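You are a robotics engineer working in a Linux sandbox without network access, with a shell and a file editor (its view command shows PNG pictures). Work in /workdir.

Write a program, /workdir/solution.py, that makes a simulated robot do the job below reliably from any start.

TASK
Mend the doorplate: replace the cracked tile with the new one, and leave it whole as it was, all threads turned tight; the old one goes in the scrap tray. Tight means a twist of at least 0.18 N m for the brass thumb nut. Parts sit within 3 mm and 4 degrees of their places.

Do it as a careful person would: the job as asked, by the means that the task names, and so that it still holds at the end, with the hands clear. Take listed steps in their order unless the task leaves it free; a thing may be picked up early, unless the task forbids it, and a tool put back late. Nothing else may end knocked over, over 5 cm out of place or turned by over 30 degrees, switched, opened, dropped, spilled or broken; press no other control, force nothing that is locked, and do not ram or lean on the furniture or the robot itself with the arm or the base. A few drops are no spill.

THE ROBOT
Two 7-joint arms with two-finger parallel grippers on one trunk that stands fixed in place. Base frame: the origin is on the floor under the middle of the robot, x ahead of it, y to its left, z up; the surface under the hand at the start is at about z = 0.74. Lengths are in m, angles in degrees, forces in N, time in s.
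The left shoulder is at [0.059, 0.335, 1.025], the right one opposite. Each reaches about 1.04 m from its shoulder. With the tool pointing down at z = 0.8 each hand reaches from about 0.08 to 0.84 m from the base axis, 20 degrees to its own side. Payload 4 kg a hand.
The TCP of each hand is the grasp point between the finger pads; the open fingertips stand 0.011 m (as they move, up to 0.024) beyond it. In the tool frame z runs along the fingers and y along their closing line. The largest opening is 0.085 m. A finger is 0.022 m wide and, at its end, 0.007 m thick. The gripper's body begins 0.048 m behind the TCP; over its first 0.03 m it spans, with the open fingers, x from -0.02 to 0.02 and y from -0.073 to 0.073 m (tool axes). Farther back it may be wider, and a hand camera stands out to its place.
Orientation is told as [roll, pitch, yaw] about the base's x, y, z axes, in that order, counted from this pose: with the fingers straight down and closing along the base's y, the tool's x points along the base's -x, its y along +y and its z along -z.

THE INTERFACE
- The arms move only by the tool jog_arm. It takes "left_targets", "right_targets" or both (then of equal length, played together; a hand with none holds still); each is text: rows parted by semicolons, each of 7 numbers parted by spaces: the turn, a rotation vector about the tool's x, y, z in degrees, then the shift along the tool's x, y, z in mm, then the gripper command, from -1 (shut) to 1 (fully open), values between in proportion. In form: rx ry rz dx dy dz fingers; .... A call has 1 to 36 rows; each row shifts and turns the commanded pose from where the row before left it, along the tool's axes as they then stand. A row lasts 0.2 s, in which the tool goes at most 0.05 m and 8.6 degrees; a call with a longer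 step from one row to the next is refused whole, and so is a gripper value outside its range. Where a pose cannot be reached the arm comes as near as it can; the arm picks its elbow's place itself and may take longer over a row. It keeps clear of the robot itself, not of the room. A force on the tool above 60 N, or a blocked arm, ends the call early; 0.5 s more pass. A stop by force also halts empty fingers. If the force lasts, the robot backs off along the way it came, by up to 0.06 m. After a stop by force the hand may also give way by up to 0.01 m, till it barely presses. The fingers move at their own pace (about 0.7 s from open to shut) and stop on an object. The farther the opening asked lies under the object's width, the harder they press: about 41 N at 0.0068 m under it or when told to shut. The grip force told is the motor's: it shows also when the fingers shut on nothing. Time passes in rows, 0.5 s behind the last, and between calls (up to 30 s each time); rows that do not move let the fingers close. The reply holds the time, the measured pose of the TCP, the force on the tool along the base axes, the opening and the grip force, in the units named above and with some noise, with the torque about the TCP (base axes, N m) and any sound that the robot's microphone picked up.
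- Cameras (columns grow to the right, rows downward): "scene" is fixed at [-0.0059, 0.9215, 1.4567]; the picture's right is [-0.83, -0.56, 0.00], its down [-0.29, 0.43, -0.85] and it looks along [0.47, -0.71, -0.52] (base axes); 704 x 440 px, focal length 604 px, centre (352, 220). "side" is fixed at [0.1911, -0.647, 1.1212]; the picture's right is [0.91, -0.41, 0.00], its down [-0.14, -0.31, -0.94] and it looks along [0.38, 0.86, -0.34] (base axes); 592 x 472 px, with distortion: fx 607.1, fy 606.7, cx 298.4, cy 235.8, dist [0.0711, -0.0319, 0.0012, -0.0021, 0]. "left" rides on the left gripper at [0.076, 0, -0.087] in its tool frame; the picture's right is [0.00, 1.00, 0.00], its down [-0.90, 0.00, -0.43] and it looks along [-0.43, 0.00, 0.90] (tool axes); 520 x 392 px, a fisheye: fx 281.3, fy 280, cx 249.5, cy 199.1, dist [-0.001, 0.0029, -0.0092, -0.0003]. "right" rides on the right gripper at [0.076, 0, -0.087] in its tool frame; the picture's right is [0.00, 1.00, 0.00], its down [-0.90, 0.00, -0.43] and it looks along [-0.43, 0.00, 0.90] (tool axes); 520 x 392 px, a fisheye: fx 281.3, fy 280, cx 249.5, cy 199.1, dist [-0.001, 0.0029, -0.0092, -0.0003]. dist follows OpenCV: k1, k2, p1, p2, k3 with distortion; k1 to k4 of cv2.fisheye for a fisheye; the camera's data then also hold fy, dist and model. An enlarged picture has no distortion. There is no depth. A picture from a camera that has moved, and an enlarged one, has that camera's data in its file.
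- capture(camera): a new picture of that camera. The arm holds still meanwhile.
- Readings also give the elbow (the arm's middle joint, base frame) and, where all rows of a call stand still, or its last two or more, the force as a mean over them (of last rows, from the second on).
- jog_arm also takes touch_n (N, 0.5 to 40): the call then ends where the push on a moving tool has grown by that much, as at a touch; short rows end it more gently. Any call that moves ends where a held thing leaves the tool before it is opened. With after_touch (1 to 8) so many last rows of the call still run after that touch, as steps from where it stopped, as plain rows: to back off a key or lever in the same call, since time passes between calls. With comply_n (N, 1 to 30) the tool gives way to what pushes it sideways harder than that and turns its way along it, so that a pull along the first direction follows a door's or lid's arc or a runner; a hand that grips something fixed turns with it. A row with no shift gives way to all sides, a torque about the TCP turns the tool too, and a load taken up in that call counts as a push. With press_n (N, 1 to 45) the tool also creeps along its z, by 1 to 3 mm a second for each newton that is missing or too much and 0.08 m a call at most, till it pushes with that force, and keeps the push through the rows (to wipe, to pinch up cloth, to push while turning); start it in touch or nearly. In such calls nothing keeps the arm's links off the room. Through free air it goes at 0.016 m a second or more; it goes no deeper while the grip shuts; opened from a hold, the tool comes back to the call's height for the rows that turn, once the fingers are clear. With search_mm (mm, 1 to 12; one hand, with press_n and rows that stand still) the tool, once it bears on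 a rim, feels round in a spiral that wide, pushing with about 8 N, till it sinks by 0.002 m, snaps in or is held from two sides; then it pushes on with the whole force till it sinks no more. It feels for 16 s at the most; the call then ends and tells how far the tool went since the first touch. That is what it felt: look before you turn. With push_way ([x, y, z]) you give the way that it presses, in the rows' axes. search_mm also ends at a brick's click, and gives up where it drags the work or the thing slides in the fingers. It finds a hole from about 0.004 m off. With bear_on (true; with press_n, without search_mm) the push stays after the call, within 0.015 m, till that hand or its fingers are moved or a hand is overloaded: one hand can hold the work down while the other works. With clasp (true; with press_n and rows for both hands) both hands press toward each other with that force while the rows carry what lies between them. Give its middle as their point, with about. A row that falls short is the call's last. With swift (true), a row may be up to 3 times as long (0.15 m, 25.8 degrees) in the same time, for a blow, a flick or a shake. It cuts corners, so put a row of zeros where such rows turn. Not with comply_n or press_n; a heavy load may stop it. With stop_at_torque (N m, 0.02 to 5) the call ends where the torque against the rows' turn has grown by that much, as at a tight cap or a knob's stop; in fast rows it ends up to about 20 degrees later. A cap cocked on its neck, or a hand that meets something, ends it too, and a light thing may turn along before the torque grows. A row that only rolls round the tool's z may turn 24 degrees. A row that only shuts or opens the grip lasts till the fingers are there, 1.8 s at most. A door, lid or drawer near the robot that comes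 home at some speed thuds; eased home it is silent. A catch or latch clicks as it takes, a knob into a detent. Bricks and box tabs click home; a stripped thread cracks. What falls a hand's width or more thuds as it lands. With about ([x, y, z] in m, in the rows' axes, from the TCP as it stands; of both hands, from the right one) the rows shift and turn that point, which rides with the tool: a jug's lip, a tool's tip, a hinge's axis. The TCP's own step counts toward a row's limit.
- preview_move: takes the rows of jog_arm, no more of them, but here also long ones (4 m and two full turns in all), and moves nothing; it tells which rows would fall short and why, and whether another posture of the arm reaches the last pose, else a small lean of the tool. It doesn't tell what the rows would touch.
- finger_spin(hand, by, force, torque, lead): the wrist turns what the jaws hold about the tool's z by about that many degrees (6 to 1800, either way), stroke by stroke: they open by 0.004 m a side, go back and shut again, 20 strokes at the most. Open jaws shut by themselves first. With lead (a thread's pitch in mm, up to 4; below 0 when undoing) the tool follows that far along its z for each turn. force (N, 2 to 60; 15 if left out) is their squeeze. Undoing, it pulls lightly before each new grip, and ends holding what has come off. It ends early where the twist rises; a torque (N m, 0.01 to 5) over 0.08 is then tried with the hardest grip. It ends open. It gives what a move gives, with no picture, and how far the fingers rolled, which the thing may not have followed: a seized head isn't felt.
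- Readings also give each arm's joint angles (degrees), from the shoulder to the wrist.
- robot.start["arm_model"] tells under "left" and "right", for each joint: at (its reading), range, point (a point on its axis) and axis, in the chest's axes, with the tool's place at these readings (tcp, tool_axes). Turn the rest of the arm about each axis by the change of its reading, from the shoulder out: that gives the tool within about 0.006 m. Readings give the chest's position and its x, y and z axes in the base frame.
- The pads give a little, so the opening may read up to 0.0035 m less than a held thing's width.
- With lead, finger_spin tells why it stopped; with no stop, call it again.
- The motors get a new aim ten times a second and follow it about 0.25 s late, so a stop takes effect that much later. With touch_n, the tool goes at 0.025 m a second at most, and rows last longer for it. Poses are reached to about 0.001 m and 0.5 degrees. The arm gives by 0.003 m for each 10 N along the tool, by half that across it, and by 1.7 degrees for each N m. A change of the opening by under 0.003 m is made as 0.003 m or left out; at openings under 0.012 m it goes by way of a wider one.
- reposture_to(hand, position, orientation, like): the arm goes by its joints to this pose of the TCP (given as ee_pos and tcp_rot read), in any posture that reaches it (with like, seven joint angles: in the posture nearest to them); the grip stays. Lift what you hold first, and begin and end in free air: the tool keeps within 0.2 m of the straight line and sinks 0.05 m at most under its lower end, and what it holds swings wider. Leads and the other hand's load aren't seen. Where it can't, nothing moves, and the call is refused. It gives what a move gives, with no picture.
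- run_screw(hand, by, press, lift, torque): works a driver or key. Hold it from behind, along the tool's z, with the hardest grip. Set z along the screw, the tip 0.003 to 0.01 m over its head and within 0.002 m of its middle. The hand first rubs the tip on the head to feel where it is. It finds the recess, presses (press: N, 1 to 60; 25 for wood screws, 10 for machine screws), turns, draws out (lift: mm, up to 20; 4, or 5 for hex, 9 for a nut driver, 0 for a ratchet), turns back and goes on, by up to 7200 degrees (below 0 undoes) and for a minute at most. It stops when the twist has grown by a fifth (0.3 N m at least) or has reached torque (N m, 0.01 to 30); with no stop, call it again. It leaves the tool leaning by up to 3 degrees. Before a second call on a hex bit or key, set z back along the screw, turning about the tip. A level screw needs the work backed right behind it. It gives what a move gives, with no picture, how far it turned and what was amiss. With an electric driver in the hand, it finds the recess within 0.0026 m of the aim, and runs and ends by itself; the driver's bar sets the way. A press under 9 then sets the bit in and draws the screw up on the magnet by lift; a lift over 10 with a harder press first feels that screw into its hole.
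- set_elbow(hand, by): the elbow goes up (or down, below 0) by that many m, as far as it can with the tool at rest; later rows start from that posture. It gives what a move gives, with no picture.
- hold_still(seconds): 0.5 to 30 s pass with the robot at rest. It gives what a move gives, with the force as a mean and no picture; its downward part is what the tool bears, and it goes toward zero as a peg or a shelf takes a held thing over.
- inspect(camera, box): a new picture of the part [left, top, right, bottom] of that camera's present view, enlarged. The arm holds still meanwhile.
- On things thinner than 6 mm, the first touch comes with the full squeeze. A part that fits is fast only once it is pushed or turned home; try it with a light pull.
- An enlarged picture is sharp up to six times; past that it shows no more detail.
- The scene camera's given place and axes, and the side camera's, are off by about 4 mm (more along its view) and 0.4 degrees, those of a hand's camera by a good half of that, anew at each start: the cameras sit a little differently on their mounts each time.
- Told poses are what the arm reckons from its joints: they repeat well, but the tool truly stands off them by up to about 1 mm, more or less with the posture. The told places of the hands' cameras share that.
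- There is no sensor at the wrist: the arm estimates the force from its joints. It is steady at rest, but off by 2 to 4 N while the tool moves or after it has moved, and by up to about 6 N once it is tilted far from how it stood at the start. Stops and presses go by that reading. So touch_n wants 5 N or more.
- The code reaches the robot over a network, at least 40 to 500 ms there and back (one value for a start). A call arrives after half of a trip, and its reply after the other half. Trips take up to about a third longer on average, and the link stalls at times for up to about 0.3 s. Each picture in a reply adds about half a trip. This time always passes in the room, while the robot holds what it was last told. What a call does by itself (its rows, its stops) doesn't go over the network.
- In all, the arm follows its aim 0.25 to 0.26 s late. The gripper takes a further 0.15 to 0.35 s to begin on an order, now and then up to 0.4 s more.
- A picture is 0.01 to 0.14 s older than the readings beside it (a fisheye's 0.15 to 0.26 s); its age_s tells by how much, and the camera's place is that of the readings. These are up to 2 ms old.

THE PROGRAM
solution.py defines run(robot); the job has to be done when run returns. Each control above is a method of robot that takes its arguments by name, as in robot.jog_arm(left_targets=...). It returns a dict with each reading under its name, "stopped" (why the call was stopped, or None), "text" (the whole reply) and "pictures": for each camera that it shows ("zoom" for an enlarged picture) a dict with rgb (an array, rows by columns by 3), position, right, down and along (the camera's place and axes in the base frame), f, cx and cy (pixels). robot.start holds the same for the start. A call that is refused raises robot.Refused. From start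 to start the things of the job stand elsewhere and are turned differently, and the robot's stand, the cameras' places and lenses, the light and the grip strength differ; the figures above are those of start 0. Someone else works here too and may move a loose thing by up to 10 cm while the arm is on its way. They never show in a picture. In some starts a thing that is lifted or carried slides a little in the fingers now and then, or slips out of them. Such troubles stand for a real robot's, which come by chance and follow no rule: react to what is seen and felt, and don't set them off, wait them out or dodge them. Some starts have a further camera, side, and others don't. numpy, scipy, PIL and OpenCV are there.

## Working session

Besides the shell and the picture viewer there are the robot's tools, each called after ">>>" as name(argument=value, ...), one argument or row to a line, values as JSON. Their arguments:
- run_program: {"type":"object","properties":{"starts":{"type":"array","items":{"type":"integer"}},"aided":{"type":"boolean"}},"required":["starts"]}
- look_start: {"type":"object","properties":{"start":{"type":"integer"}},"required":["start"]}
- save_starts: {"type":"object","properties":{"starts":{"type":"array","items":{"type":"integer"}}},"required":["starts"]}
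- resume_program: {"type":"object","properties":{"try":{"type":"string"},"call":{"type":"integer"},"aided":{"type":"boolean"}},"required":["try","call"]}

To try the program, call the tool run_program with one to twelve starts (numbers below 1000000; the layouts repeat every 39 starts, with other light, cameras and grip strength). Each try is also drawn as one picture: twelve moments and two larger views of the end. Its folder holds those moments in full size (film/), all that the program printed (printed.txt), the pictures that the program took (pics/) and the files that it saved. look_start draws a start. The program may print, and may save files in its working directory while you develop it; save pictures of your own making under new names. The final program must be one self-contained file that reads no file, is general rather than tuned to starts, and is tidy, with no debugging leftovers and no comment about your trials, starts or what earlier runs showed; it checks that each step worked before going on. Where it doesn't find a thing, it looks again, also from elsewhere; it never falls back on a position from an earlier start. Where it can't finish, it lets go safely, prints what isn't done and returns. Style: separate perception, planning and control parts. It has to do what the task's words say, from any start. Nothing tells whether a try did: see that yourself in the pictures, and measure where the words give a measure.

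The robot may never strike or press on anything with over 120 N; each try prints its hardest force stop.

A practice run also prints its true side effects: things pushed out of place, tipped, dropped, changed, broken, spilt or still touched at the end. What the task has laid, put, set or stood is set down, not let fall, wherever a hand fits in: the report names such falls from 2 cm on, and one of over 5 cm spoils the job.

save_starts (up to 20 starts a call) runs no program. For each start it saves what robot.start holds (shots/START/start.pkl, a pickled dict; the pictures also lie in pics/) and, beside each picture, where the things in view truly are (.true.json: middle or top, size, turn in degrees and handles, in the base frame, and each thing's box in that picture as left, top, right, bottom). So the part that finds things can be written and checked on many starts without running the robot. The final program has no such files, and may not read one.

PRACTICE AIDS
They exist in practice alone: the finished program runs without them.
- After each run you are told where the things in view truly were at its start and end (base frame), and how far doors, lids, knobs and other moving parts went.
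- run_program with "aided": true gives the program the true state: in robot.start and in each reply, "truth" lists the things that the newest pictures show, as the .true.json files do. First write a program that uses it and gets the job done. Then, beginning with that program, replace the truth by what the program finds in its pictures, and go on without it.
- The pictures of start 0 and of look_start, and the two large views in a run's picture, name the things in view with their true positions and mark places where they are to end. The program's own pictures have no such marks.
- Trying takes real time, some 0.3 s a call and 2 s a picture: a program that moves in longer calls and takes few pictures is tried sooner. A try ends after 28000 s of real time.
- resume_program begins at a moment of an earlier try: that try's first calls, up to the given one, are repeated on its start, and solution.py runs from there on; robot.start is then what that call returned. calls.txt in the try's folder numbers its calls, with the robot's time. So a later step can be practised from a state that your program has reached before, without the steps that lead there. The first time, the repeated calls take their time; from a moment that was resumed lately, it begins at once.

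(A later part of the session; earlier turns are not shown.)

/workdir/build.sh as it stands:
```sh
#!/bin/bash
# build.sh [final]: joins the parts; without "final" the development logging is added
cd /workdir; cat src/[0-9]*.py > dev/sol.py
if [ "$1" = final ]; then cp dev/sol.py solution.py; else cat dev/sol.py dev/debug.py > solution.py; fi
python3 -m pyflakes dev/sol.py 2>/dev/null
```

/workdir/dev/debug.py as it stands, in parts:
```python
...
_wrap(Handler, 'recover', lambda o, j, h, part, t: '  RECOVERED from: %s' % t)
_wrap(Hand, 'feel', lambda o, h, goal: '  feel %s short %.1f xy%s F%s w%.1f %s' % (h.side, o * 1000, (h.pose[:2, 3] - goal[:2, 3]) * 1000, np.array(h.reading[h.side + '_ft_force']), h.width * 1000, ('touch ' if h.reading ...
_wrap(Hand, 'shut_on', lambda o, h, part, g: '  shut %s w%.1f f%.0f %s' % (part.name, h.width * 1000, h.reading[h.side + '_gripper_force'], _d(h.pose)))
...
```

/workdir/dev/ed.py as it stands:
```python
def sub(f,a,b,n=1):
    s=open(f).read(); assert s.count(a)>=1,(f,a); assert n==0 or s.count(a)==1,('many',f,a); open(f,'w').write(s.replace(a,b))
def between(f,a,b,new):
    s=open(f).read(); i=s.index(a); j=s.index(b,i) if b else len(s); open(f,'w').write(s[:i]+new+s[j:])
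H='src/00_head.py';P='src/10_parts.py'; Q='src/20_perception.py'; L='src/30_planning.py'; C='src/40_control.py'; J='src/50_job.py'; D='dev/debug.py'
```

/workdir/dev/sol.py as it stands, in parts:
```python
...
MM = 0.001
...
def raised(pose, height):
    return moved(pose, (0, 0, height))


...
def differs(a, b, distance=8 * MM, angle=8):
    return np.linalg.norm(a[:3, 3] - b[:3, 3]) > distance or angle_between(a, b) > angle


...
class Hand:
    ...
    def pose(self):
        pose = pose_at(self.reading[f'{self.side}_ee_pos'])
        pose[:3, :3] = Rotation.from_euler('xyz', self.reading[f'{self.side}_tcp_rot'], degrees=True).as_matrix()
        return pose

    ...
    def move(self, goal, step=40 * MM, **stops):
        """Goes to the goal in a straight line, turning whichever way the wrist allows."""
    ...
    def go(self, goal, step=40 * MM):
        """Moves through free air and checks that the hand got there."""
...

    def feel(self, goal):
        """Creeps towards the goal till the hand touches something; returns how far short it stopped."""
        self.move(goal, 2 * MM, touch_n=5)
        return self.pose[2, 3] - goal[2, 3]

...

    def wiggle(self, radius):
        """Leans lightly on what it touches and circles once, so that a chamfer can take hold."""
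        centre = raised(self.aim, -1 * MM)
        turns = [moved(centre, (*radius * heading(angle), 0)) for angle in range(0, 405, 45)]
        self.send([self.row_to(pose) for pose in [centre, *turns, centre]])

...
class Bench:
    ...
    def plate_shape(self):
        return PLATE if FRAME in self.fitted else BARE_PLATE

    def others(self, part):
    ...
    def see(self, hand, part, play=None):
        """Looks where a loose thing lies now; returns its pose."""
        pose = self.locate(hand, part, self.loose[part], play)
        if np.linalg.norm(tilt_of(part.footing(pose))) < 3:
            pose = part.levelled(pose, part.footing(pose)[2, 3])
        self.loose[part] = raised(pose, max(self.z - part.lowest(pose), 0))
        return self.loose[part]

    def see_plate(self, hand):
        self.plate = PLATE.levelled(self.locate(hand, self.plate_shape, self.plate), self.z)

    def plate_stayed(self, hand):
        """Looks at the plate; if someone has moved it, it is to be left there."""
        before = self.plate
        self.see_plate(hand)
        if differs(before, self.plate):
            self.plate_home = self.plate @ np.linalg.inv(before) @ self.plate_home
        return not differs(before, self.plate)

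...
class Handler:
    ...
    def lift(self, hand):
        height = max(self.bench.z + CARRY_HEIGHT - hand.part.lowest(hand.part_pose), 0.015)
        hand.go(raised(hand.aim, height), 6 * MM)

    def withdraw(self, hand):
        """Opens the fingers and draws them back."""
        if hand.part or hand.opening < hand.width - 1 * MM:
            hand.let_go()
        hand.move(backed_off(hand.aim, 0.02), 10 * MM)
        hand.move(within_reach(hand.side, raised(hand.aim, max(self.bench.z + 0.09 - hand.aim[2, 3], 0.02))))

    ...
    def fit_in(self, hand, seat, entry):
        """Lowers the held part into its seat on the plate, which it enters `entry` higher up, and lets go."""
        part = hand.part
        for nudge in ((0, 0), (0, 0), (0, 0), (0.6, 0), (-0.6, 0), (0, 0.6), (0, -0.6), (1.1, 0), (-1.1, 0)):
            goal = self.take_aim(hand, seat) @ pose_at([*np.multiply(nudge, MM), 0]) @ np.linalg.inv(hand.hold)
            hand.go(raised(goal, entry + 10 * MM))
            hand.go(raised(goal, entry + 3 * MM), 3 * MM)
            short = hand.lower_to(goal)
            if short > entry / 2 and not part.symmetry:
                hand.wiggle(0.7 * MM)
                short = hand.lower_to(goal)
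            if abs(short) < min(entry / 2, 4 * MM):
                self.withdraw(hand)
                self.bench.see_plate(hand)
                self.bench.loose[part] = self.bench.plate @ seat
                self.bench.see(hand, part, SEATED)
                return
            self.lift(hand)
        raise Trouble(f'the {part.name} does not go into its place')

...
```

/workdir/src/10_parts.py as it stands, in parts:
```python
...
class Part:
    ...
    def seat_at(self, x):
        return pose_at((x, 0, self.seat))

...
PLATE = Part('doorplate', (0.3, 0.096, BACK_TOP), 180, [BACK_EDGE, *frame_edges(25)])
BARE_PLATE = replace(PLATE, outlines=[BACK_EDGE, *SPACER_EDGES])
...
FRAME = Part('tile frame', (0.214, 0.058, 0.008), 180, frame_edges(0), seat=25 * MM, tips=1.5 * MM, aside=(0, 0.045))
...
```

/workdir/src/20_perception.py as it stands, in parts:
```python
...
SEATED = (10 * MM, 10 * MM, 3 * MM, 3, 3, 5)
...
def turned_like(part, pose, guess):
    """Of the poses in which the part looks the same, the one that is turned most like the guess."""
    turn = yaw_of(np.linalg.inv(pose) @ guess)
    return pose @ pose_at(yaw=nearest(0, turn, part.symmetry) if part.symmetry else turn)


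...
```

```bash
cd /workdir && cat > /tmp/e1.py <<'EOF'
import sys; sys.path.insert(0,'dev')
from ed import *
sub(J,'''        return PLATE if FRAME in self.fitted else BARE_PLATE
''','''        """The plate with its frame, unless that is known to be off its seat."""
        seat = self.plate @ FRAME.seat_at(0)
        frame = turned_like(FRAME, self.loose.get(FRAME, seat), seat)
        return BARE_PLATE if differs(frame, seat, 5 * MM, 5) else PLATE
''')
sub(J,'''        hand.go(raised(hand.aim, height), 6 * MM)
''','''        hand.go(raised(hand.aim, height), 6 * MM)
        self.bench.loose[hand.part] = hand.part_pose
''')
sub(J,'''            if abs(short) < min(entry / 2, 4 * MM):
                self.withdraw(hand)
                self.bench.see_plate(hand)
                self.bench.loose[part] = self.bench.plate @ seat
                self.bench.see(hand, part, SEATED)
                return
''','''            if abs(short) < min(0.65 * entry, 4 * MM):
                self.withdraw(hand)
                self.bench.see_seated(hand, part, seat)
                return
''')
sub(J,'''    def plate_stayed(self, hand):
''','''    def see_seated(self, hand, part, seat):
        """Looks at the plate and at a part that has been left at a pose in its frame; returns the part's pose."""
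        self.loose[part] = self.plate @ seat
        self.see_plate(hand)
        self.loose[part] = self.plate @ seat
        return self.see(hand, part, SEATED)

    def plate_stayed(self, hand):
''')
sub(J,'''            bench.see_plate(hand)
            bench.loose[nut] = bench.plate @ seat
            if not differs(bench.see(hand, nut, SEATED), bench.plate @ seat, 3 * MM, 5):
''','''            if not differs(bench.see_seated(hand, nut, seat), bench.plate @ seat, 3 * MM, 5):
''')
between(C,'''    def feel(self, goal):''','''    def wiggle''','''    def feel(self, goal, expected=0.0):
        """Creeps towards the goal till the hand touches something; returns how far short it stopped.

        The arm's sense of force errs as it moves, so a touch well before the expected one must come twice.
        """
        short = np.inf
        for _ in range(4):
            touched = self.move(goal, 2 * MM, touch_n=5)
            before, short = short, self.pose[2, 3] - goal[2, 3]
            if not touched or short < expected + 1.5 * MM or short > before - 0.7 * MM:
                break
        return short

    def lower_to(self, goal, beyond=6 * MM):
        """Feels for something to stand on at the goal; returns how far over the goal the hand stopped."""
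        return self.feel(raised(goal, -beyond), beyond) - beyond

''')
sub(D,"lambda o, h, goal: '  feel","lambda o, h, goal, *a: '  feel")
EOF
python3 /tmp/e1.py && ./build.sh && ls runs | tail -5 && grep -n "feel\|RECOV\|hold\|WIGGLE" runs/019_start64/log.txt | tail -60
```

```text
(no output)
```

```bash
cd /workdir && python3 -m pyflakes dev/sol.py; echo rc $?; python3 -c "import ast;ast.parse(open('solution.py').read())"; grep -c see_seated solution.py; ls runs | tail -5; grep -n "feel\|RECOV\|hold\|WIGGLE\|==" runs/019_start64/log.txt | cut -c1-190 | tail -50
```

```text
rc 1
3
018_start64
019_start43
019_start47
019_start63
019_start64
1:   0.0 c0 == finding the things None
17:  15.4 c16 == measuring the doorplate [ 654.5 -107.6  740. ] y134.8 t[-0.  0.]
20:  59.9 c31   feel right short 10.4 xy[-0.4  0.4] F[ 0.9 -1.   2.7] w75.2 touch j[ 14  61 -14  60  14  61 -74]
29:  61.2 c32 == taking off the left thumb nut [ 653.5 -106.2  740.4] y-45.0 t[-0.  0.]
32:  72.6 c37   feel right short -1.2 xy[-0.2 -0.4] F[1.7 1.  1.7] w40.0 j[  32   53    7   70   -6   58 -159]
51: 201.2 c76   hold [ -0.7  -0.2 -28.4] y0.0 t[0.1 0.5]
52: 208.1 c78   feel right short 7.1 xy[ 0.2 -0.6] F[ 0.1 -1.7  1.9] w24.0 touch j[ 13  62 -50  81  51  62  -6]
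66: 214.2 c83 == taking off the right thumb nut [ 653.5 -106.2  740.4] y-45.0 t[-0.  0.]
68: 229.5 c88   feel right short -0.3 xy[-0.4  0.4] F[-0.1  2.2  3. ] w41.2 j[  10   65  -11   43   10   73 -153]
86: 361.2 c127   hold [  0.1  -0.  -28.5] y0.0 t[-0.   0.4]
87: 370.8 c131   feel right short 7.3 xy[-0.3 -0.3] F[0.1 0.7 2.2] w24.0 touch j[-10  71 -45  48  45  74  45]
101: 376.8 c136 == taking off the frame [ 653.7 -105.3  740.4] y-44.7 t[-0.  0.]
107: 393.9 c144   feel right short 0.4 xy[ 0.3 -0. ] F[1.2 0.6 1.9] w68.4 j[ 11  61 -24  60  23  64 -78]
112: 400.7 c149   hold [  0.2  -0.6 -21.8] y180.0 t[ 0.  -0.6]
113: 407.8 c151   feel right short 6.9 xy[ 0.4 -0.2] F[0.3 0.4 2. ] w58.0 touch j[  4  51 -23  90  26  45 -83]
116: 414.0 c156 == putting the cracked tile in the scrap tray [ 652.6 -105.2  740.4] y-44.0 t[-0.  0.]
128: 428.6 c164   feel right short -0.1 xy[-0.   0.5] F[1.8 0.3 1.8] w60.0 j[ 11  61 -23  60  23  63 -78]
133: 438.8 c171   hold [ -0.2  -0.3 -27.7] y-179.9 t[ 0.2 -1.2]
134: 446.1 c173   feel right short 6.7 xy[ 0.4 -0.5] F[ 0.8 -0.3  2.4] w50.0 touch j[ 24  74 -22  29  23  78 -79]
151: 495.4 c195   feel left short 0.2 xy[-0.3 -0.5] F[1.6 2.  1.1] w60.4 j[ 23  75 -25  28  24  79  10]
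158: 508.4 c203   hold [  0.3   0.7 -27.5] y179.8 t[ 0.1 -0.8]
159: 515.7 c205   feel left short 6.9 xy[ 0.4 -0.3] F[2.6 0.7 0.5] w50.0 touch j[  4  54 -25  81  26  50   8]
164: 523.8 c212 == fitting the new tile [ 652.1 -105.3  740.4] y-44.2 t[-0.  0.]
179: 551.4 c225   feel right short -0.5 xy[-0.8 -0. ] F[-0.3  0.5  0.3] w67.2 j[ 24  82  23  34  37  34 -80]
182: 565.1 c230   feel right short 6.0 xy[0.2 0.5] F[0.8 2.1 0.6] w53.2 touch j[  40   72   39   80   35   32 -115]
189: 595.7 c245   feel right short 0.1 xy[0.5 0.2] F[0.9 0.1 1.9] w59.6 j[  2  67  13  45 -13  70 -57]
193: 607.8 c250   hold [ -1.   -0.4 -27.1] y-0.1 t[0.6 2. ]
195: 613.4 c253   feel right short 8.3 xy[-0.4 -0.9] F[0.6 0.9 3.1] w50.0 touch j[ 10  62 -26  60  27  64 100]
198: 618.5 c257   hold [ -1.3  -0.3 -27.5] y0.1 t[0.9 2.1]
200: 624.0 c260   feel right short 8.9 xy[0.2 0.5] F[0.7 1.  1.2] w50.0 touch j[ 11  62 -26  59  28  65  99]
203: 629.1 c264   hold [ -1.1  -0.3 -27.1] y0.1 t[1.  2.2]
205: 635.0 c267   feel right short 9.4 xy[-0.2 -0. ] F[-0.3  1.6  2.4] w50.0 touch j[ 11  61 -26  60  28  65  99]
208: 640.0 c271   hold [ -1.2  -0.3 -27.5] y0.2 t[1.1 2.1]
210: 645.8 c274   feel right short 9.8 xy[-0.3  0.4] F[0.5 0.4 2.1] w50.0 touch j[ 11  62 -26  59  27  65  99]
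213: 650.8 c278   hold [ -1.3  -0.1 -27.5] y0.3 t[1.2 2.3]
215: 656.6 c281   feel right short 8.1 xy[ 0.8 -0.2] F[-0.1  0.1  2. ] w50.0 touch j[ 11  62 -26  60  28  64  99]
218: 661.7 c285   hold [ -1.4  -0.2 -27.2] y0.4 t[1.3 2.2]
220: 670.2 c290   feel right short 11.8 xy[ 0.2 -0.3] F[ 0.1 -1.  -1.2] w50.0 touch j[ 12  62 -25  58  27  66  99]
223: 675.1 c294   hold [ -1.1  -0.5 -27.3] y0.3 t[1.3 2.2]
225: 681.0 c297   feel right short 8.3 xy[0.4 0.7] F[-1.   0.5  2.6] w50.0 touch j[ 11  62 -25  59  27  65  99]
228: 686.0 c301   hold [ -0.9  -0.1 -27.2] y0.3 t[1.4 2.2]
230: 692.1 c304   feel right short 10.6 xy[ 0.7 -0.3] F[-0.3  1.   2.7] w50.0 touch j[ 12  61 -25  59  27  65  99]
233: 697.1 c308   hold [ -1.1  -0.2 -27.3] y0.4 t[1.4 2.1]
235: 705.6 c313   feel right short 8.6 xy[0.9 0.2] F[0.7 0.8 3.8] w50.0 touch j[ 12  62 -25  58  27  65  99]
261: 712.5 c317   hold [ -0.1   0.  -27.5] y0.1 t[0.5 0. ]
262: 719.3 c319   feel right short 7.3 xy[ 0.5 -0.1] F[0.7 0.4 2.8] w50.0 touch j[ 22  48 -25  96  28  43  76]
python3.13: No module named pyflakes
```

>>> run_program(
  starts=[47,64,43,63,17,1,24,25,27,30,19,38],
  aided=true,
)

```text
start 47: the program ran to its end; ended at 848 s after 397 calls; force stops 0; side effects: none; picture: runs/020_start47/film.png
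truly, at the start (base frame, m): doorplate back middle [0.568, -0.002, 0.762], turned -92.0 degrees; new tile middle [0.651, -0.203, 0.754], turned 51.0 degrees; number five tile middle [0.569, 0.047, 0.758], turned -92.0 degrees; number three tile middle [0.566, -0.051, 0.758], turned -92.0 degrees; tile frame middle [0.568, -0.002, 0.769], turned -92.0 degrees; brass thumb nut middle [0.571, 0.089, 0.78], turned -92.0 degrees; brass thumb nut middle [0.565, -0.093, 0.78], turned -92.0 degrees; cracked tile middle [0.568, -0.002, 0.758], turned -92.0 degrees; scrap tray top [0.635, 0.268, 0.744], turned -84.0 degrees; scrap tray middle [0.635, 0.268, 0.752], turned -84.0 degrees
truly, at the end (base frame, m): doorplate back middle [0.566, -0.002, 0.762], turned -92.0 degrees; new tile middle [0.566, -0.002, 0.758], turned -92.0 degrees; number five tile middle [0.567, 0.047, 0.758], turned -92.0 degrees; number three tile middle [0.564, -0.052, 0.758], turned -92.0 degrees; tile frame middle [0.567, -0.002, 0.769], turned -92.0 degrees; brass thumb nut middle [0.569, 0.089, 0.78], turned 174.0 degrees; brass thumb nut middle [0.563, -0.093, 0.78], turned -141.0 degrees; cracked tile middle [0.635, 0.269, 0.75], turned -91.0 degrees; scrap tray top [0.636, 0.268, 0.744], turned -84.0 degrees; scrap tray middle [0.636, 0.268, 0.752], turned -84.0 degrees; green plaque middle [0.221, -0.75, 0.957], turned -180.0 degrees; tile board middle [0.673, -0.347, 0.748], turned -90.0 degrees
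The left thumb nut is done up with 0.41 N m.
The right thumb nut is done up with 0.42 N m.
The doorplate is mended.
sim 848 s, real 1256 s

start 64: the program ran to its end; ended at 1061 s after 448 calls; force stops 0; side effects: none; picture: runs/020_start64/film.png
truly, at the start (base frame, m): doorplate back middle [0.653, -0.106, 0.762], turned -45.0 degrees; new tile middle [0.963, -0.231, 0.754], turned 143.0 degrees; number five tile middle [0.619, -0.072, 0.758], turned -45.0 degrees; number three tile middle [0.688, -0.141, 0.758], turned -45.0 degrees; tile frame middle [0.653, -0.106, 0.769], turned -45.0 degrees; brass thumb nut middle [0.589, -0.042, 0.78], turned -45.0 degrees; brass thumb nut middle [0.718, -0.171, 0.78], turned -45.0 degrees; cracked tile middle [0.653, -0.106, 0.758], turned -45.0 degrees; scrap tray top [0.596, 0.161, 0.744], turned -49.0 degrees; scrap tray middle [0.596, 0.161, 0.752], turned -49.0 degrees
truly, at the end (base frame, m): doorplate back middle [0.654, -0.107, 0.762], turned -45.0 degrees; new tile middle [0.653, -0.107, 0.758], turned -45.0 degrees; number five tile middle [0.62, -0.072, 0.758], turned -45.0 degrees; number three tile middle [0.689, -0.142, 0.758], turned -45.0 degrees; tile frame middle [0.654, -0.107, 0.769], turned -44.0 degrees; brass thumb nut middle [0.59, -0.043, 0.78], turned 130.0 degrees; brass thumb nut middle [0.719, -0.171, 0.78], turned 132.0 degrees; cracked tile middle [0.595, 0.161, 0.75], turned -43.0 degrees; scrap tray top [0.596, 0.161, 0.744], turned -49.0 degrees; scrap tray middle [0.596, 0.161, 0.752], turned -49.0 degrees
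The left thumb nut is done up with 0.45 N m.
The right thumb nut is done up with 0.45 N m.
The doorplate is mended.
sim 1061 s, real 1400 s

start 43: the program ran to its end; ended at 997 s after 473 calls; force stops 0; side effects: none; picture: runs/020_start43/film.png
truly, at the start (base frame, m): doorplate back middle [0.574, -0.12, 0.762], turned -95.0 degrees; new tile middle [0.559, -0.381, 0.754], turned -39.0 degrees; number five tile middle [0.579, -0.071, 0.758], turned -95.0 degrees; number three tile middle [0.57, -0.169, 0.758], turned -95.0 degrees; tile frame middle [0.574, -0.12, 0.769], turned -95.0 degrees; brass thumb nut middle [0.582, -0.03, 0.78], turned -95.0 degrees; brass thumb nut middle [0.566, -0.211, 0.78], turned -95.0 degrees; cracked tile middle [0.574, -0.12, 0.758], turned -95.0 degrees; scrap tray top [0.598, 0.166, 0.744], turned -96.0 degrees; scrap tray middle [0.598, 0.166, 0.752], turned -96.0 degrees; doorplate leaflet middle [0.817, -0.067, 0.873], turned -98.0 degrees; tile board middle [0.633, -0.454, 0.748], turned -91.0 degrees
truly, at the end (base frame, m): doorplate back middle [0.574, -0.119, 0.762], turned -95.0 degrees; new tile middle [0.574, -0.119, 0.758], turned -95.0 degrees; number five tile middle [0.578, -0.07, 0.758], turned -95.0 degrees; number three tile middle [0.57, -0.168, 0.758], turned -94.0 degrees; tile frame middle [0.574, -0.12, 0.769], turned -94.0 degrees; brass thumb nut middle [0.582, -0.029, 0.78], turned -112.0 degrees; brass thumb nut middle [0.567, -0.21, 0.78], turned -139.0 degrees; cracked tile middle [0.598, 0.166, 0.75], turned -92.0 degrees; scrap tray top [0.598, 0.166, 0.744], turned -96.0 degrees; scrap tray middle [0.598, 0.166, 0.752], turned -96.0 degrees; tile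 board middle [0.633, -0.454, 0.748], turned -91.0 degrees
Trying again, because the left thumb nut slipped out of the fingers.
Trying again, because the tile frame slipped out of the fingers.
Trying again, because the left thumb nut slipped out of the fingers.
The left thumb nut is done up with 0.28 N m.
The right thumb nut is done up with 0.46 N m.
The doorplate is mended.
sim 997 s, real 1336 s

start 63: the program ran to its end; ended at 1008 s after 500 calls; force stops 0; side effects: none; picture: runs/020_start63/film.png
truly, at the start (base frame, m): doorplate back middle [0.722, -0.082, 0.762], turned -50.0 degrees; new tile middle [0.902, -0.196, 0.754], turned 121.0 degrees; number five tile middle [0.69, -0.045, 0.758], turned -50.0 degrees; number three tile middle [0.753, -0.12, 0.758], turned -50.0 degrees; tile frame middle [0.722, -0.082, 0.769], turned -50.0 degrees; brass thumb nut middle [0.664, -0.012, 0.78], turned -50.0 degrees; brass thumb nut middle [0.78, -0.152, 0.78], turned -50.0 degrees; cracked tile middle [0.722, -0.082, 0.758], turned -50.0 degrees; scrap tray top [0.592, 0.181, 0.744], turned -17.0 degrees; scrap tray middle [0.592, 0.181, 0.752], turned -17.0 degrees
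truly, at the end (base frame, m): doorplate back middle [0.722, -0.082, 0.762], turned -50.0 degrees; new tile middle [0.722, -0.083, 0.758], turned -50.0 degrees; number five tile middle [0.69, -0.045, 0.758], turned -50.0 degrees; number three tile middle [0.754, -0.12, 0.758], turned -50.0 degrees; tile frame middle [0.722, -0.082, 0.769], turned -50.0 degrees; brass thumb nut middle [0.663, -0.013, 0.78], turned 123.0 degrees; brass thumb nut middle [0.78, -0.152, 0.78], turned 130.0 degrees; cracked tile middle [0.593, 0.18, 0.75], turned -49.0 degrees; scrap tray top [0.592, 0.181, 0.744], turned -17.0 degrees; scrap tray middle [0.592, 0.181, 0.752], turned -17.0 degrees
Trying again, because the new tile slipped out of the fingers.
Trying again, because the new tile slipped out of the fingers.
Trying again, because the right hand was stopped: stopped in row 1 (right hand): the held thing left the tool; the commanded pose is now the measured one.
The left thumb nut is done up with 0.48 N m.
The right thumb nut is done up with 0.41 N m.
The doorplate is mended.
sim 1008 s, real 1434 s

start 17: the program ran to its end; ended at 799 s after 419 calls; force stops 0; side effects: none; picture: runs/020_start17/film.png
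truly, at the start (base frame, m): doorplate back middle [0.542, 0.039, 0.762], turned -134.0 degrees; new tile middle [0.624, -0.214, 0.754], turned 76.0 degrees; number five tile middle [0.576, 0.075, 0.758], turned -134.0 degrees; number three tile middle [0.508, 0.004, 0.758], turned -134.0 degrees; tile frame middle [0.542, 0.039, 0.769], turned -134.0 degrees; brass thumb nut middle [0.605, 0.105, 0.78], turned -134.0 degrees; brass thumb nut middle [0.478, -0.026, 0.78], turned -134.0 degrees; cracked tile middle [0.542, 0.039, 0.758], turned -134.0 degrees; scrap tray top [0.667, 0.311, 0.744], turned -81.0 degrees; tile board middle [0.673, -0.297, 0.748], turned -90.0 degrees; scrap tray middle [0.667, 0.311, 0.752], turned -81.0 degrees; doorplate leaflet middle [0.857, 0.077, 0.873], turned -86.0 degrees
truly, at the end (base frame, m): doorplate back middle [0.541, 0.039, 0.762], turned -134.0 degrees; new tile middle [0.542, 0.039, 0.758], turned -134.0 degrees; number five tile middle [0.575, 0.075, 0.758], turned -134.0 degrees; number three tile middle [0.506, 0.004, 0.758], turned -134.0 degrees; tile frame middle [0.542, 0.04, 0.769], turned -134.0 degrees; brass thumb nut middle [0.604, 0.105, 0.78], turned 87.0 degrees; brass thumb nut middle [0.478, -0.026, 0.78], turned 77.0 degrees; cracked tile middle [0.668, 0.311, 0.75], turned -133.0 degrees; scrap tray top [0.667, 0.311, 0.744], turned -81.0 degrees; green plaque middle [0.221, -0.7, 0.957], turned -180.0 degrees; scrap tray middle [0.667, 0.311, 0.752], turned -81.0 degrees; tile board middle [0.673, -0.297, 0.748], turned -90.0 degrees
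Trying again, because the tile frame slipped out of the fingers.
Trying again, because the cracked tile slipped out of the fingers.
The left thumb nut is done up with 0.46 N m.
The right thumb nut is done up with 0.37 N m.
The doorplate is mended.
sim 799 s, real 1174 s

start 1: the program ran to its end; ended at 556 s after 268 calls; force stops 0; side effects: none; picture: runs/020_start1/film.png
truly, at the start (base frame, m): doorplate back middle [0.711, -0.111, 0.762], turned -27.0 degrees; new tile middle [0.934, -0.142, 0.754], turned 155.0 degrees; number five tile middle [0.668, -0.089, 0.758], turned -27.0 degrees; number three tile middle [0.755, -0.134, 0.758], turned -27.0 degrees; tile frame middle [0.711, -0.111, 0.769], turned -27.0 degrees; brass thumb nut middle [0.63, -0.07, 0.78], turned -27.0 degrees; brass thumb nut middle [0.792, -0.153, 0.78], turned -27.0 degrees; cracked tile middle [0.711, -0.111, 0.758], turned -27.0 degrees; scrap tray top [0.601, 0.183, 0.744], turned -45.0 degrees; scrap tray middle [0.601, 0.183, 0.752], turned -45.0 degrees
truly, at the end (base frame, m): doorplate back middle [0.639, -0.138, 0.762], turned -26.0 degrees; new tile middle [0.747, -0.315, 0.746], turned 155.0 degrees; number five tile middle [0.595, -0.116, 0.758], turned -26.0 degrees; number three tile middle [0.683, -0.159, 0.758], turned -26.0 degrees; tile frame middle [0.483, 0.01, 0.744], turned 49.0 degrees; brass thumb nut middle [0.602, -0.016, 0.747], turned -117.0 degrees; brass thumb nut middle [0.699, -0.267, 0.747], turned -102.0 degrees; cracked tile middle [0.602, 0.182, 0.75], turned -26.0 degrees; scrap tray top [0.601, 0.183, 0.744], turned -45.0 degrees; scrap tray middle [0.601, 0.183, 0.752], turned -45.0 degrees
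Stopped because it found no way there; nothing moved. Not done: fitting the new tile, fitting the frame, doing up the left thumb nut, doing up the right thumb nut, leaving the doorplate where it lay.
sim 556 s, real 749 s

start 24: the program ran to its end; ended at 1589 s after 749 calls; force stops 0; side effects: none; picture: runs/020_start24/film.png
truly, at the start (base frame, m): doorplate back middle [0.722, -0.082, 0.762], turned -50.0 degrees; new tile middle [0.902, -0.196, 0.754], turned 121.0 degrees; number five tile middle [0.69, -0.045, 0.758], turned -50.0 degrees; number three tile middle [0.753, -0.12, 0.758], turned -50.0 degrees; tile frame middle [0.722, -0.082, 0.769], turned -50.0 degrees; brass thumb nut middle [0.664, -0.012, 0.78], turned -50.0 degrees; brass thumb nut middle [0.78, -0.152, 0.78], turned -50.0 degrees; cracked tile middle [0.722, -0.082, 0.758], turned -50.0 degrees; scrap tray top [0.592, 0.181, 0.744], turned -17.0 degrees; scrap tray middle [0.592, 0.181, 0.752], turned -17.0 degrees
truly, at the end (base frame, m): doorplate back middle [0.661, -0.106, 0.762], turned -50.0 degrees; new tile middle [0.902, -0.196, 0.754], turned 121.0 degrees; number five tile middle [0.63, -0.068, 0.758], turned -50.0 degrees; number three tile middle [0.693, -0.143, 0.758], turned -50.0 degrees; tile frame middle [0.459, 0.015, 0.744], turned -80.0 degrees; brass thumb nut middle [0.541, -0.105, 0.747], turned -141.0 degrees; brass thumb nut middle [0.626, -0.202, 0.747], turned -155.0 degrees; cracked tile middle [0.686, 0.136, 0.746], turned -38.0 degrees; scrap tray top [0.592, 0.181, 0.744], turned -17.0 degrees; scrap tray middle [0.592, 0.181, 0.752], turned -17.0 degrees
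Stopped because the cracked tile could not be brought to its place. Not done: putting the cracked tile in the scrap tray, fitting the new tile, fitting the frame, doing up the left thumb nut, doing up the right thumb nut, leaving the doorplate where it lay.
sim 1588 s, real 1776 s

start 25: the program ran to its end; ended at 1062 s after 459 calls; force stops 0; side effects: none; picture: runs/020_start25/film.png
truly, at the start (base frame, m): doorplate back middle [0.653, -0.106, 0.762], turned -45.0 degrees; new tile middle [0.963, -0.231, 0.754], turned 143.0 degrees; number five tile middle [0.619, -0.072, 0.758], turned -45.0 degrees; number three tile middle [0.688, -0.141, 0.758], turned -45.0 degrees; tile frame middle [0.653, -0.106, 0.769], turned -45.0 degrees; brass thumb nut middle [0.589, -0.042, 0.78], turned -45.0 degrees; brass thumb nut middle [0.718, -0.171, 0.78], turned -45.0 degrees; cracked tile middle [0.653, -0.106, 0.758], turned -45.0 degrees; scrap tray top [0.596, 0.161, 0.744], turned -49.0 degrees; scrap tray middle [0.596, 0.161, 0.752], turned -49.0 degrees
truly, at the end (base frame, m): doorplate back middle [0.653, -0.107, 0.762], turned -45.0 degrees; new tile middle [0.652, -0.107, 0.758], turned -45.0 degrees; number five tile middle [0.618, -0.072, 0.758], turned -45.0 degrees; number three tile middle [0.687, -0.142, 0.758], turned -45.0 degrees; tile frame middle [0.653, -0.108, 0.769], turned -45.0 degrees; brass thumb nut middle [0.588, -0.043, 0.78], turned 128.0 degrees; brass thumb nut middle [0.717, -0.172, 0.78], turned 131.0 degrees; cracked tile middle [0.595, 0.161, 0.75], turned -44.0 degrees; scrap tray top [0.596, 0.161, 0.744], turned -49.0 degrees; scrap tray middle [0.596, 0.161, 0.752], turned -49.0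 degrees
The left thumb nut is done up with 0.45 N m.
The right thumb nut is done up with 0.46 N m.
The doorplate is mended.
sim 1061 s, real 1385 s

start 27: the program ran to its end; ended at 1062 s after 491 calls; force stops 0; side effects: none; picture: runs/020_start27/film.png
truly, at the start (base frame, m): doorplate back middle [0.653, -0.107, 0.762], turned -57.0 degrees; new tile middle [0.942, -0.209, 0.754], turned -118.0 degrees; number five tile middle [0.626, -0.066, 0.758], turned -57.0 degrees; number three tile middle [0.68, -0.148, 0.758], turned -57.0 degrees; tile frame middle [0.653, -0.107, 0.769], turned -57.0 degrees; brass thumb nut middle [0.604, -0.03, 0.78], turned -57.0 degrees; brass thumb nut middle [0.703, -0.183, 0.78], turned -57.0 degrees; cracked tile middle [0.653, -0.107, 0.758], turned -57.0 degrees; scrap tray top [0.594, 0.188, 0.744], turned -26.0 degrees; scrap tray middle [0.594, 0.188, 0.752], turned -26.0 degrees
truly, at the end (base frame, m): doorplate back middle [0.653, -0.107, 0.762], turned -57.0 degrees; new tile middle [0.653, -0.107, 0.758], turned -57.0 degrees; number five tile middle [0.626, -0.066, 0.758], turned -57.0 degrees; number three tile middle [0.68, -0.148, 0.758], turned -56.0 degrees; tile frame middle [0.653, -0.107, 0.769], turned -57.0 degrees; brass thumb nut middle [0.603, -0.031, 0.78], turned 119.0 degrees; brass thumb nut middle [0.703, -0.183, 0.78], turned 119.0 degrees; cracked tile middle [0.595, 0.19, 0.75], turned 37.0 degrees; scrap tray top [0.594, 0.188, 0.744], turned -26.0 degrees; scrap tray middle [0.594, 0.188, 0.752], turned -26.0 degrees
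Trying again, because the fingers met something on their way down to the new tile.
Trying again, because the new tile slipped out of the fingers.
The left thumb nut is done up with 0.46 N m.
The right thumb nut is done up with 0.43 N m.
The doorplate is mended.
sim 1062 s, real 1404 s

start 30: the program ran to its end; ended at 912 s after 446 calls; force stops 0; side effects: none; picture: runs/020_start30/film.png
truly, at the start (base frame, m): doorplate back middle [0.693, -0.151, 0.762], turned -45.0 degrees; new tile middle [0.917, -0.163, 0.754], turned 103.0 degrees; number five tile middle [0.658, -0.116, 0.758], turned -45.0 degrees; number three tile middle [0.728, -0.185, 0.758], turned -45.0 degrees; tile frame middle [0.693, -0.151, 0.769], turned -45.0 degrees; brass thumb nut middle [0.629, -0.087, 0.78], turned -45.0 degrees; brass thumb nut middle [0.758, -0.215, 0.78], turned -45.0 degrees; cracked tile middle [0.693, -0.151, 0.758], turned -45.0 degrees; scrap tray top [0.594, 0.202, 0.744], turned -47.0 degrees; scrap tray middle [0.594, 0.202, 0.752], turned -47.0 degrees; doorplate leaflet middle [0.888, 0.145, 0.873], turned -45.0 degrees
truly, at the end (base frame, m): doorplate back middle [0.692, -0.152, 0.762], turned -45.0 degrees; new tile middle [0.691, -0.152, 0.758], turned -45.0 degrees; number five tile middle [0.657, -0.117, 0.758], turned -45.0 degrees; number three tile middle [0.727, -0.186, 0.758], turned -45.0 degrees; tile frame middle [0.693, -0.152, 0.769], turned -45.0 degrees; brass thumb nut middle [0.627, -0.088, 0.78], turned 132.0 degrees; brass thumb nut middle [0.756, -0.216, 0.78], turned 176.0 degrees; cracked tile middle [0.595, 0.201, 0.75], turned -44.0 degrees; scrap tray top [0.594, 0.202, 0.744],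 turned -47.0 degrees; scrap tray middle [0.594, 0.202, 0.752], turned -47.0 degrees
The left thumb nut is done up with 0.27 N m.
The right thumb nut is done up with 0.42 N m.
The doorplate is mended.
sim 912 s, real 1257 s

start 19: the program ran to its end; ended at 914 s after 399 calls; force stops 0; side effects: none; picture: runs/020_start19/film.png
truly, at the start (base frame, m): doorplate back middle [0.674, -0.106, 0.762], turned -70.0 degrees; new tile middle [0.693, -0.397, 0.754], turned -65.0 degrees; number five tile middle [0.658, -0.06, 0.758], turned -70.0 degrees; number three tile middle [0.691, -0.152, 0.758], turned -70.0 degrees; tile frame middle [0.674, -0.106, 0.769], turned -70.0 degrees; brass thumb nut middle [0.643, -0.02, 0.78], turned -70.0 degrees; brass thumb nut middle [0.706, -0.191, 0.78], turned -70.0 degrees; cracked tile middle [0.674, -0.106, 0.758], turned -70.0 degrees; scrap tray top [0.701, 0.161, 0.744], turned -121.0 degrees; scrap tray middle [0.701, 0.161, 0.752], turned -121.0 degrees; tile board middle [0.716, -0.454, 0.748], turned -90.0 degrees
truly, at the end (base frame, m): doorplate back middle [0.539, -0.068, 0.762], turned -156.0 degrees; new tile middle [0.539, -0.069, 0.758], turned -156.0 degrees; number five tile middle [0.584, -0.048, 0.758], turned -157.0 degrees; number three tile middle [0.494, -0.089, 0.758], turned -156.0 degrees; tile frame middle [0.538, -0.068, 0.769], turned -156.0 degrees; brass thumb nut middle [0.623, -0.031, 0.78], turned 142.0 degrees; brass thumb nut middle [0.42, -0.055, 0.747], turned 136.0 degrees; cracked tile middle [0.699, 0.16, 0.75], turned -81.0 degrees; scrap tray top [0.701, 0.161, 0.744], turned -121.0 degrees
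Trying again, because the cracked tile slipped out of the fingers.
Stopped because the right hand was stopped: stopped in row 2 (right hand): the held thing left the tool; the commanded pose is now the measured one. Not done: doing up the left thumb nut, doing up the right thumb nut, leaving the doorplate where it lay.
sim 914 s, real 1227 s

start 38: the program ran to its end; ended at 968 s after 479 calls; force stops 0; side effects: none; picture: runs/020_start38/film.png
truly, at the start (base frame, m): doorplate back middle [0.527, -0.037, 0.762], turned -53.0 degrees; new tile middle [0.574, -0.295, 0.753], turned 177.0 degrees; number five tile middle [0.498, 0.002, 0.758], turned -53.0 degrees; number three tile middle [0.556, -0.077, 0.758], turned -53.0 degrees; tile frame middle [0.527, -0.037, 0.769], turned -53.0 degrees; brass thumb nut middle [0.473, 0.036, 0.78], turned -53.0 degrees; brass thumb nut middle [0.581, -0.11, 0.78], turned -53.0 degrees; cracked tile middle [0.527, -0.037, 0.758], turned -53.0 degrees; scrap tray top [0.656, 0.258, 0.744], turned -101.0 degrees; tile board middle [0.673, -0.347, 0.748], turned -90.0 degrees; scrap tray middle [0.656, 0.258, 0.752], turned -101.0 degrees; doorplate leaflet middle [0.885, 0.06, 0.873], turned -82.0 degrees
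truly, at the end (base frame, m): doorplate back middle [0.677, -0.06, 0.762], turned -156.0 degrees; new tile middle [0.677, -0.059, 0.758], turned -155.0 degrees; number five tile middle [0.722, -0.039, 0.758], turned -156.0 degrees; number three tile middle [0.632, -0.081, 0.758], turned -155.0 degrees; tile frame middle [0.677, -0.061, 0.769], turned -156.0 degrees; brass thumb nut middle [0.76, -0.022, 0.78], turned 171.0 degrees; brass thumb nut middle [0.594, -0.098, 0.78], turned 10.0 degrees; cracked tile middle [0.657, 0.257, 0.75], turned -52.0 degrees; scrap tray top [0.656, 0.258, 0.744], turned -101.0 degrees; green plaque middle [0.221, -0.75, 0.957], turned -180.0 degrees; scrap tray middle [0.656, 0.258, 0.752], turned -101.0 degrees; tile board middle [0.673, -0.347, 0.748], turned -90.0 degrees
Trying again, because the fingers did not get hold of the left thumb nut.
Trying again, because the fingers did not get hold of the left thumb nut.
The left thumb nut is done up with 0.34 N m.
Stopped because the right hand was stopped: stopped in row 2 (right hand): the held thing left the tool; the commanded pose is now the measured one. Not done: doing up the right thumb nut, leaving the doorplate where it lay.
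sim 968 s, real 1470 s
```

```bash
cd /workdir; grep -v "      fit\|      match" runs/020_start1/log.txt | cut -c1-230 | tail -32; echo ======; grep -v "      fit\|      match" runs/020_start24/log.txt | cut -c1-200 | sed -n '/putting the cracked/,$p' | head -60
```

```text
  File "solution.py", line 1673, in seat
    self.handler.bring(part, hand, deliver, seated, bench.plate @ seat if part.symmetry else None)
    ~~~~~~~~~~~~~~~~~~^^^^^^^^^^^^^^^^^^^^^^^^^^^^^^^^^^^^^^^^^^^^^^^^^^^^^^^^^^^^^^^^^^^^^^^^^^^^
  File "solution.py", line 1356, in bring
    self.pick_up(part, taker, goal, misses)
    ~~~~~~~~~~~~^^^^^^^^^^^^^^^^^^^^^^^^^^^
  File "solution.py", line 1380, in pick_up
    bench.travel(hand, backed_off(guess @ grasp.hand, LOOK_HEIGHT))
    ~~~~~~~~~~~~^^^^^^^^^^^^^^^^^^^^^^^^^^^^^^^^^^^^^^^^^^^^^^^^^^^
  File "solution.py", line 1213, in travel
    hand.rest()
    ~~~~~~~~~^^
  File "solution.py", line 1779, in new
    out = old(*a, **k); text = say(out, *a, **k)
  File "solution.py", line 1062, in rest
    self.reading = self.robot.reposture_to(hand=self.side, position=place.tolist(), orientation=[0, 0, 180],
                   ~~~~~~~~~~~~~~~~~~~~~~~^^^^^^^^^^^^^^^^^^^^^^^^^^^^^^^^^^^^^^^^^^^^^^^^^^^^^^^^^^^^^^^^^^
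                                           like=USUAL_POSTURE)
                                           ^^^^^^^^^^^^^^^^^^^
  File "solution.py", line 1767, in f
    try: out = getattr(s.r, n)(**k)
               ~~~~~~~~~~~~~~~^^^^^
           ~~~~~~~~~~~~^^
Refused: it found no way there; nothing moved

 553.1 c264   rest right j[  1  -5   3 121   0  64   1]
 555.8 c267   rest left j[ -1  -4   1 121   0  64   1]
 555.8 c267 end
======
 428.9 c168 == putting the cracked tile in the scrap tray [ 661.  -105.3  740. ] y-49.6 t[-0.  0.]
 433.7 c171   GRASP cracked tile right steps 0 effort 0.0 awk 0.1 twist 71 w50 hand [ 660.9 -105.5  779.1] y130.3 t[-0.  0.]
 438.0 c174   see cracked tile mid [ 660.6 -104.9  758.3] low 751.8 up[ 0.  0. 10.] foot y-49.7 t[-0.  0.]   TRUTH cracked err [-0.4  1.1  0.3] tilt 0
 447.0 c178   feel right short 0.2 xy[0.8 0. ] F[-1.7  0.8 -0.5] w59.9 j[ 12  62 -20  57  20  64 -81]
 449.1 c179   shut cracked tile w50.1 f34 [ 661.4 -104.8  779.2] y130.4 t[-0.3  0.2]
 451.7 c180   parking mid [673.6  38.3 746.5] low 740.0 up[ 0.  0. 10.] foot y-49.6 t[-0.  0.] hand [673.6  38.3 767.1] y130.4 t[-0.  0.]
 455.1 c183   hold [  0.4  -0.5 -27.3] y-180.0 t[-0.1 -0.6]
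 462.2 c185   feel right short 6.0 xy[ 0.3 -0.5] F[-0.7  0.6  0.2] w50.1 touch j[ 28  76 -17  26  17  80 -85]
 467.9 c190   see cracked tile mid [673.5  37.2 746.5] low 740.0 up[ 0.  0. 10.] foot y-49.7 t[-0.  0.]   TRUTH cracked err [-0.5  0.2  0.5] tilt 0
 467.9 c190   GRASP cracked tile left steps 0 effort 0.0 awk 0.1 twist 24 w50 hand [673.5  37.2 767.1] y130.3 t[-0.  0.]
 480.7 c193   rest right j[ -5  -4  -4 121   0  64   2]
 506.1 c205     MEASURE FAILED cracked tile
 514.4 c210     MEASURE FAILED cracked tile
 516.7 c212     MEASURE FAILED cracked tile
 519.1 c214   see cracked tile mid [ 686.4 -131.   774.8] low 751.9 up[ 6.3 -7.7 -0.5] foot y129.5 t[1.5 3.1]   TRUTH number  err [-6.6 12.  16.8] tilt 0
 519.1 c214   GRASP cracked tile right steps 2 effort 0.0 awk 0.1 twist 22 w13 hand [ 687.8 -131.7  801.3] y-140.5 t[1.5 3.1]
 532.4 c217   rest left j[ -4  -4  -2 121   0  64   2]
 537.9 c220   see cracked tile mid [ 685.  -130.7  774.5] low 745.7 up[ 6.5 -7.6 -1. ] foot y131.3 t[-6.8 16.3]   TRUTH number  err [-8.  12.3 16.5] tilt 0
 537.9 c220   GRASP cracked tile left steps 2 effort 10.0 awk 47.1 twist 8 w50 hand [ 685.5 -129.4  778.7] y135.7 t[-28.7  -4.8]
 546.7 c223   rest right j[ -7  -4  -5 121   0  64   2]
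 555.9 c228     MEASURE FAILED cracked tile
 565.2 c231   rest left j[ -4  -4  -3 121   0  64   2]
 576.3 c238     MEASURE FAILED cracked tile
 581.3 c242     MEASURE FAILED cracked tile
 583.7 c244   see cracked tile mid [ 684.9 -136.7  778.8] low 751.5 up[ 7.3 -6.7 -1.4] foot y136.8 t[14.2 -2.2]   TRUTH number  err [-8.1  6.3 20.8] tilt 0
 583.7 c244   GRASP cracked tile right steps 2 effort 0.0 awk 0.0 twist 30 w13 hand [ 683.9 -143.2  804.5] y-133.2 t[14.2 -2.2]
 597.2 c247   rest left j[ -3  -4  -1 121   0  64   2]
 605.6 c252     MEASURE FAILED cracked tile
 613.6 c257   see cracked tile mid [ 690.8 -138.6  770.4] low 746.3 up[ 5.8 -7.4 -3.3] foot y128.8 t[13.4 14.4]   TRUTH number  err [-2.2  4.4 12.4] tilt 0
 613.6 c257   GRASP cracked tile left steps 2 effort 11.0 awk 44.0 twist 13 w50 hand [ 688.7 -135.7  775.6] y129.8 t[-17.6 -10.9]
 626.2 c260   rest right j[  0  -4   1 121   0  64   2]
 634.1 c265     MEASURE FAILED cracked tile
 643.6 c268   rest left j[ -5  -4  -3 121   0  64   2]
 652.7 c273     MEASURE FAILED cracked tile
 655.0 c275     MEASURE FAILED cracked tile
 657.4 c277     MEASURE FAILED cracked tile
 659.8 c279     MEASURE FAILED cracked tile
 671.1 c286     MEASURE FAILED cracked tile
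 673.4 c288     MEASURE FAILED cracked tile
 675.7 c290   see cracked tile mid [630.5 -67.6 765.5] low 740.0 up[ 6.6 -6.6  3.7] foot y133.6 t[-20.4 -10.3]   TRUTH number  err [0.5 0.4 7.5] tilt 0
 675.7 c290   GRASP cracked tile left steps 2 effort 0.0 awk 0.0 twist 12 w50 hand [626.5 -59.6 786.8] y133.6 t[-20.4 -10.3]
 680.3 c293     MEASURE FAILED cracked tile
 688.9 c296   rest left j[ -4  -5  -3 121   0  63   2]
 699.9 c303     MEASURE FAILED cracked tile
 702.3 c305     MEASURE FAILED cracked tile
 704.6 c307   see cracked tile mid [ 684.1 -134.4  780.5] low 753.4 up[ 7.4 -6.8 -0.4] foot y137.2 t[10.7 -6.5]   TRUTH number  err [-8.9  8.6 22.5] tilt 0
 704.6 c307   GRASP cracked tile right steps 2 effort 0.0 awk 0.0 twist 30 w13 hand [ 681.1 -139.2  806.3] y-132.8 t[10.7 -6.5]
 719.0 c310   rest left j[ -1  -4   0 121   0  64   1]
 723.5 c313     MEASURE FAILED cracked tile
 731.5 c318     MEASURE FAILED cracked tile
 733.9 c320   see cracked tile mid [ 688.5 -134.7  780.5] low 755.9 up[ 5.9 -7.6 -2.6] foot y128.3 t[ 9.2 12.3]   TRUTH number  err [-4.5  8.3 22.5] tilt 0
 733.9 c320   GRASP cracked tile right steps 2 effort 1.0 awk 2.2 twist 22 w13 hand [ 684.4 -146.7  806.9] y-141.7 t[ 9.2 12.3]
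 739.8 c323   see cracked tile mid [ 688.5 -133.3  779. ] low 750.9 up[ 6.1 -7.2 -3.2] foot y132.7 t[ 4.7 22.9]   TRUTH number  err [-4.5  9.7 21. ] tilt 0
 739.8 c323   GRASP cracked tile left steps 2 effort 21.0 awk 0.0 twist 3 w50 hand [ 686.2 -130.5  784.2] y146.2 t[-18.6  -9.8]
 748.1 c326   rest right j[ -3  -4  -2 121   0  64   2]
 756.0 c331     MEASURE FAILED cracked tile
 764.9 c334   rest left j[ -1  -4   0 121   0  64   1]
 775.4 c341     MEASURE FAILED cracked tile
 777.9 c343     MEASURE FAILED cracked tile
 780.2 c345     MEASURE FAILED cracked tile
```

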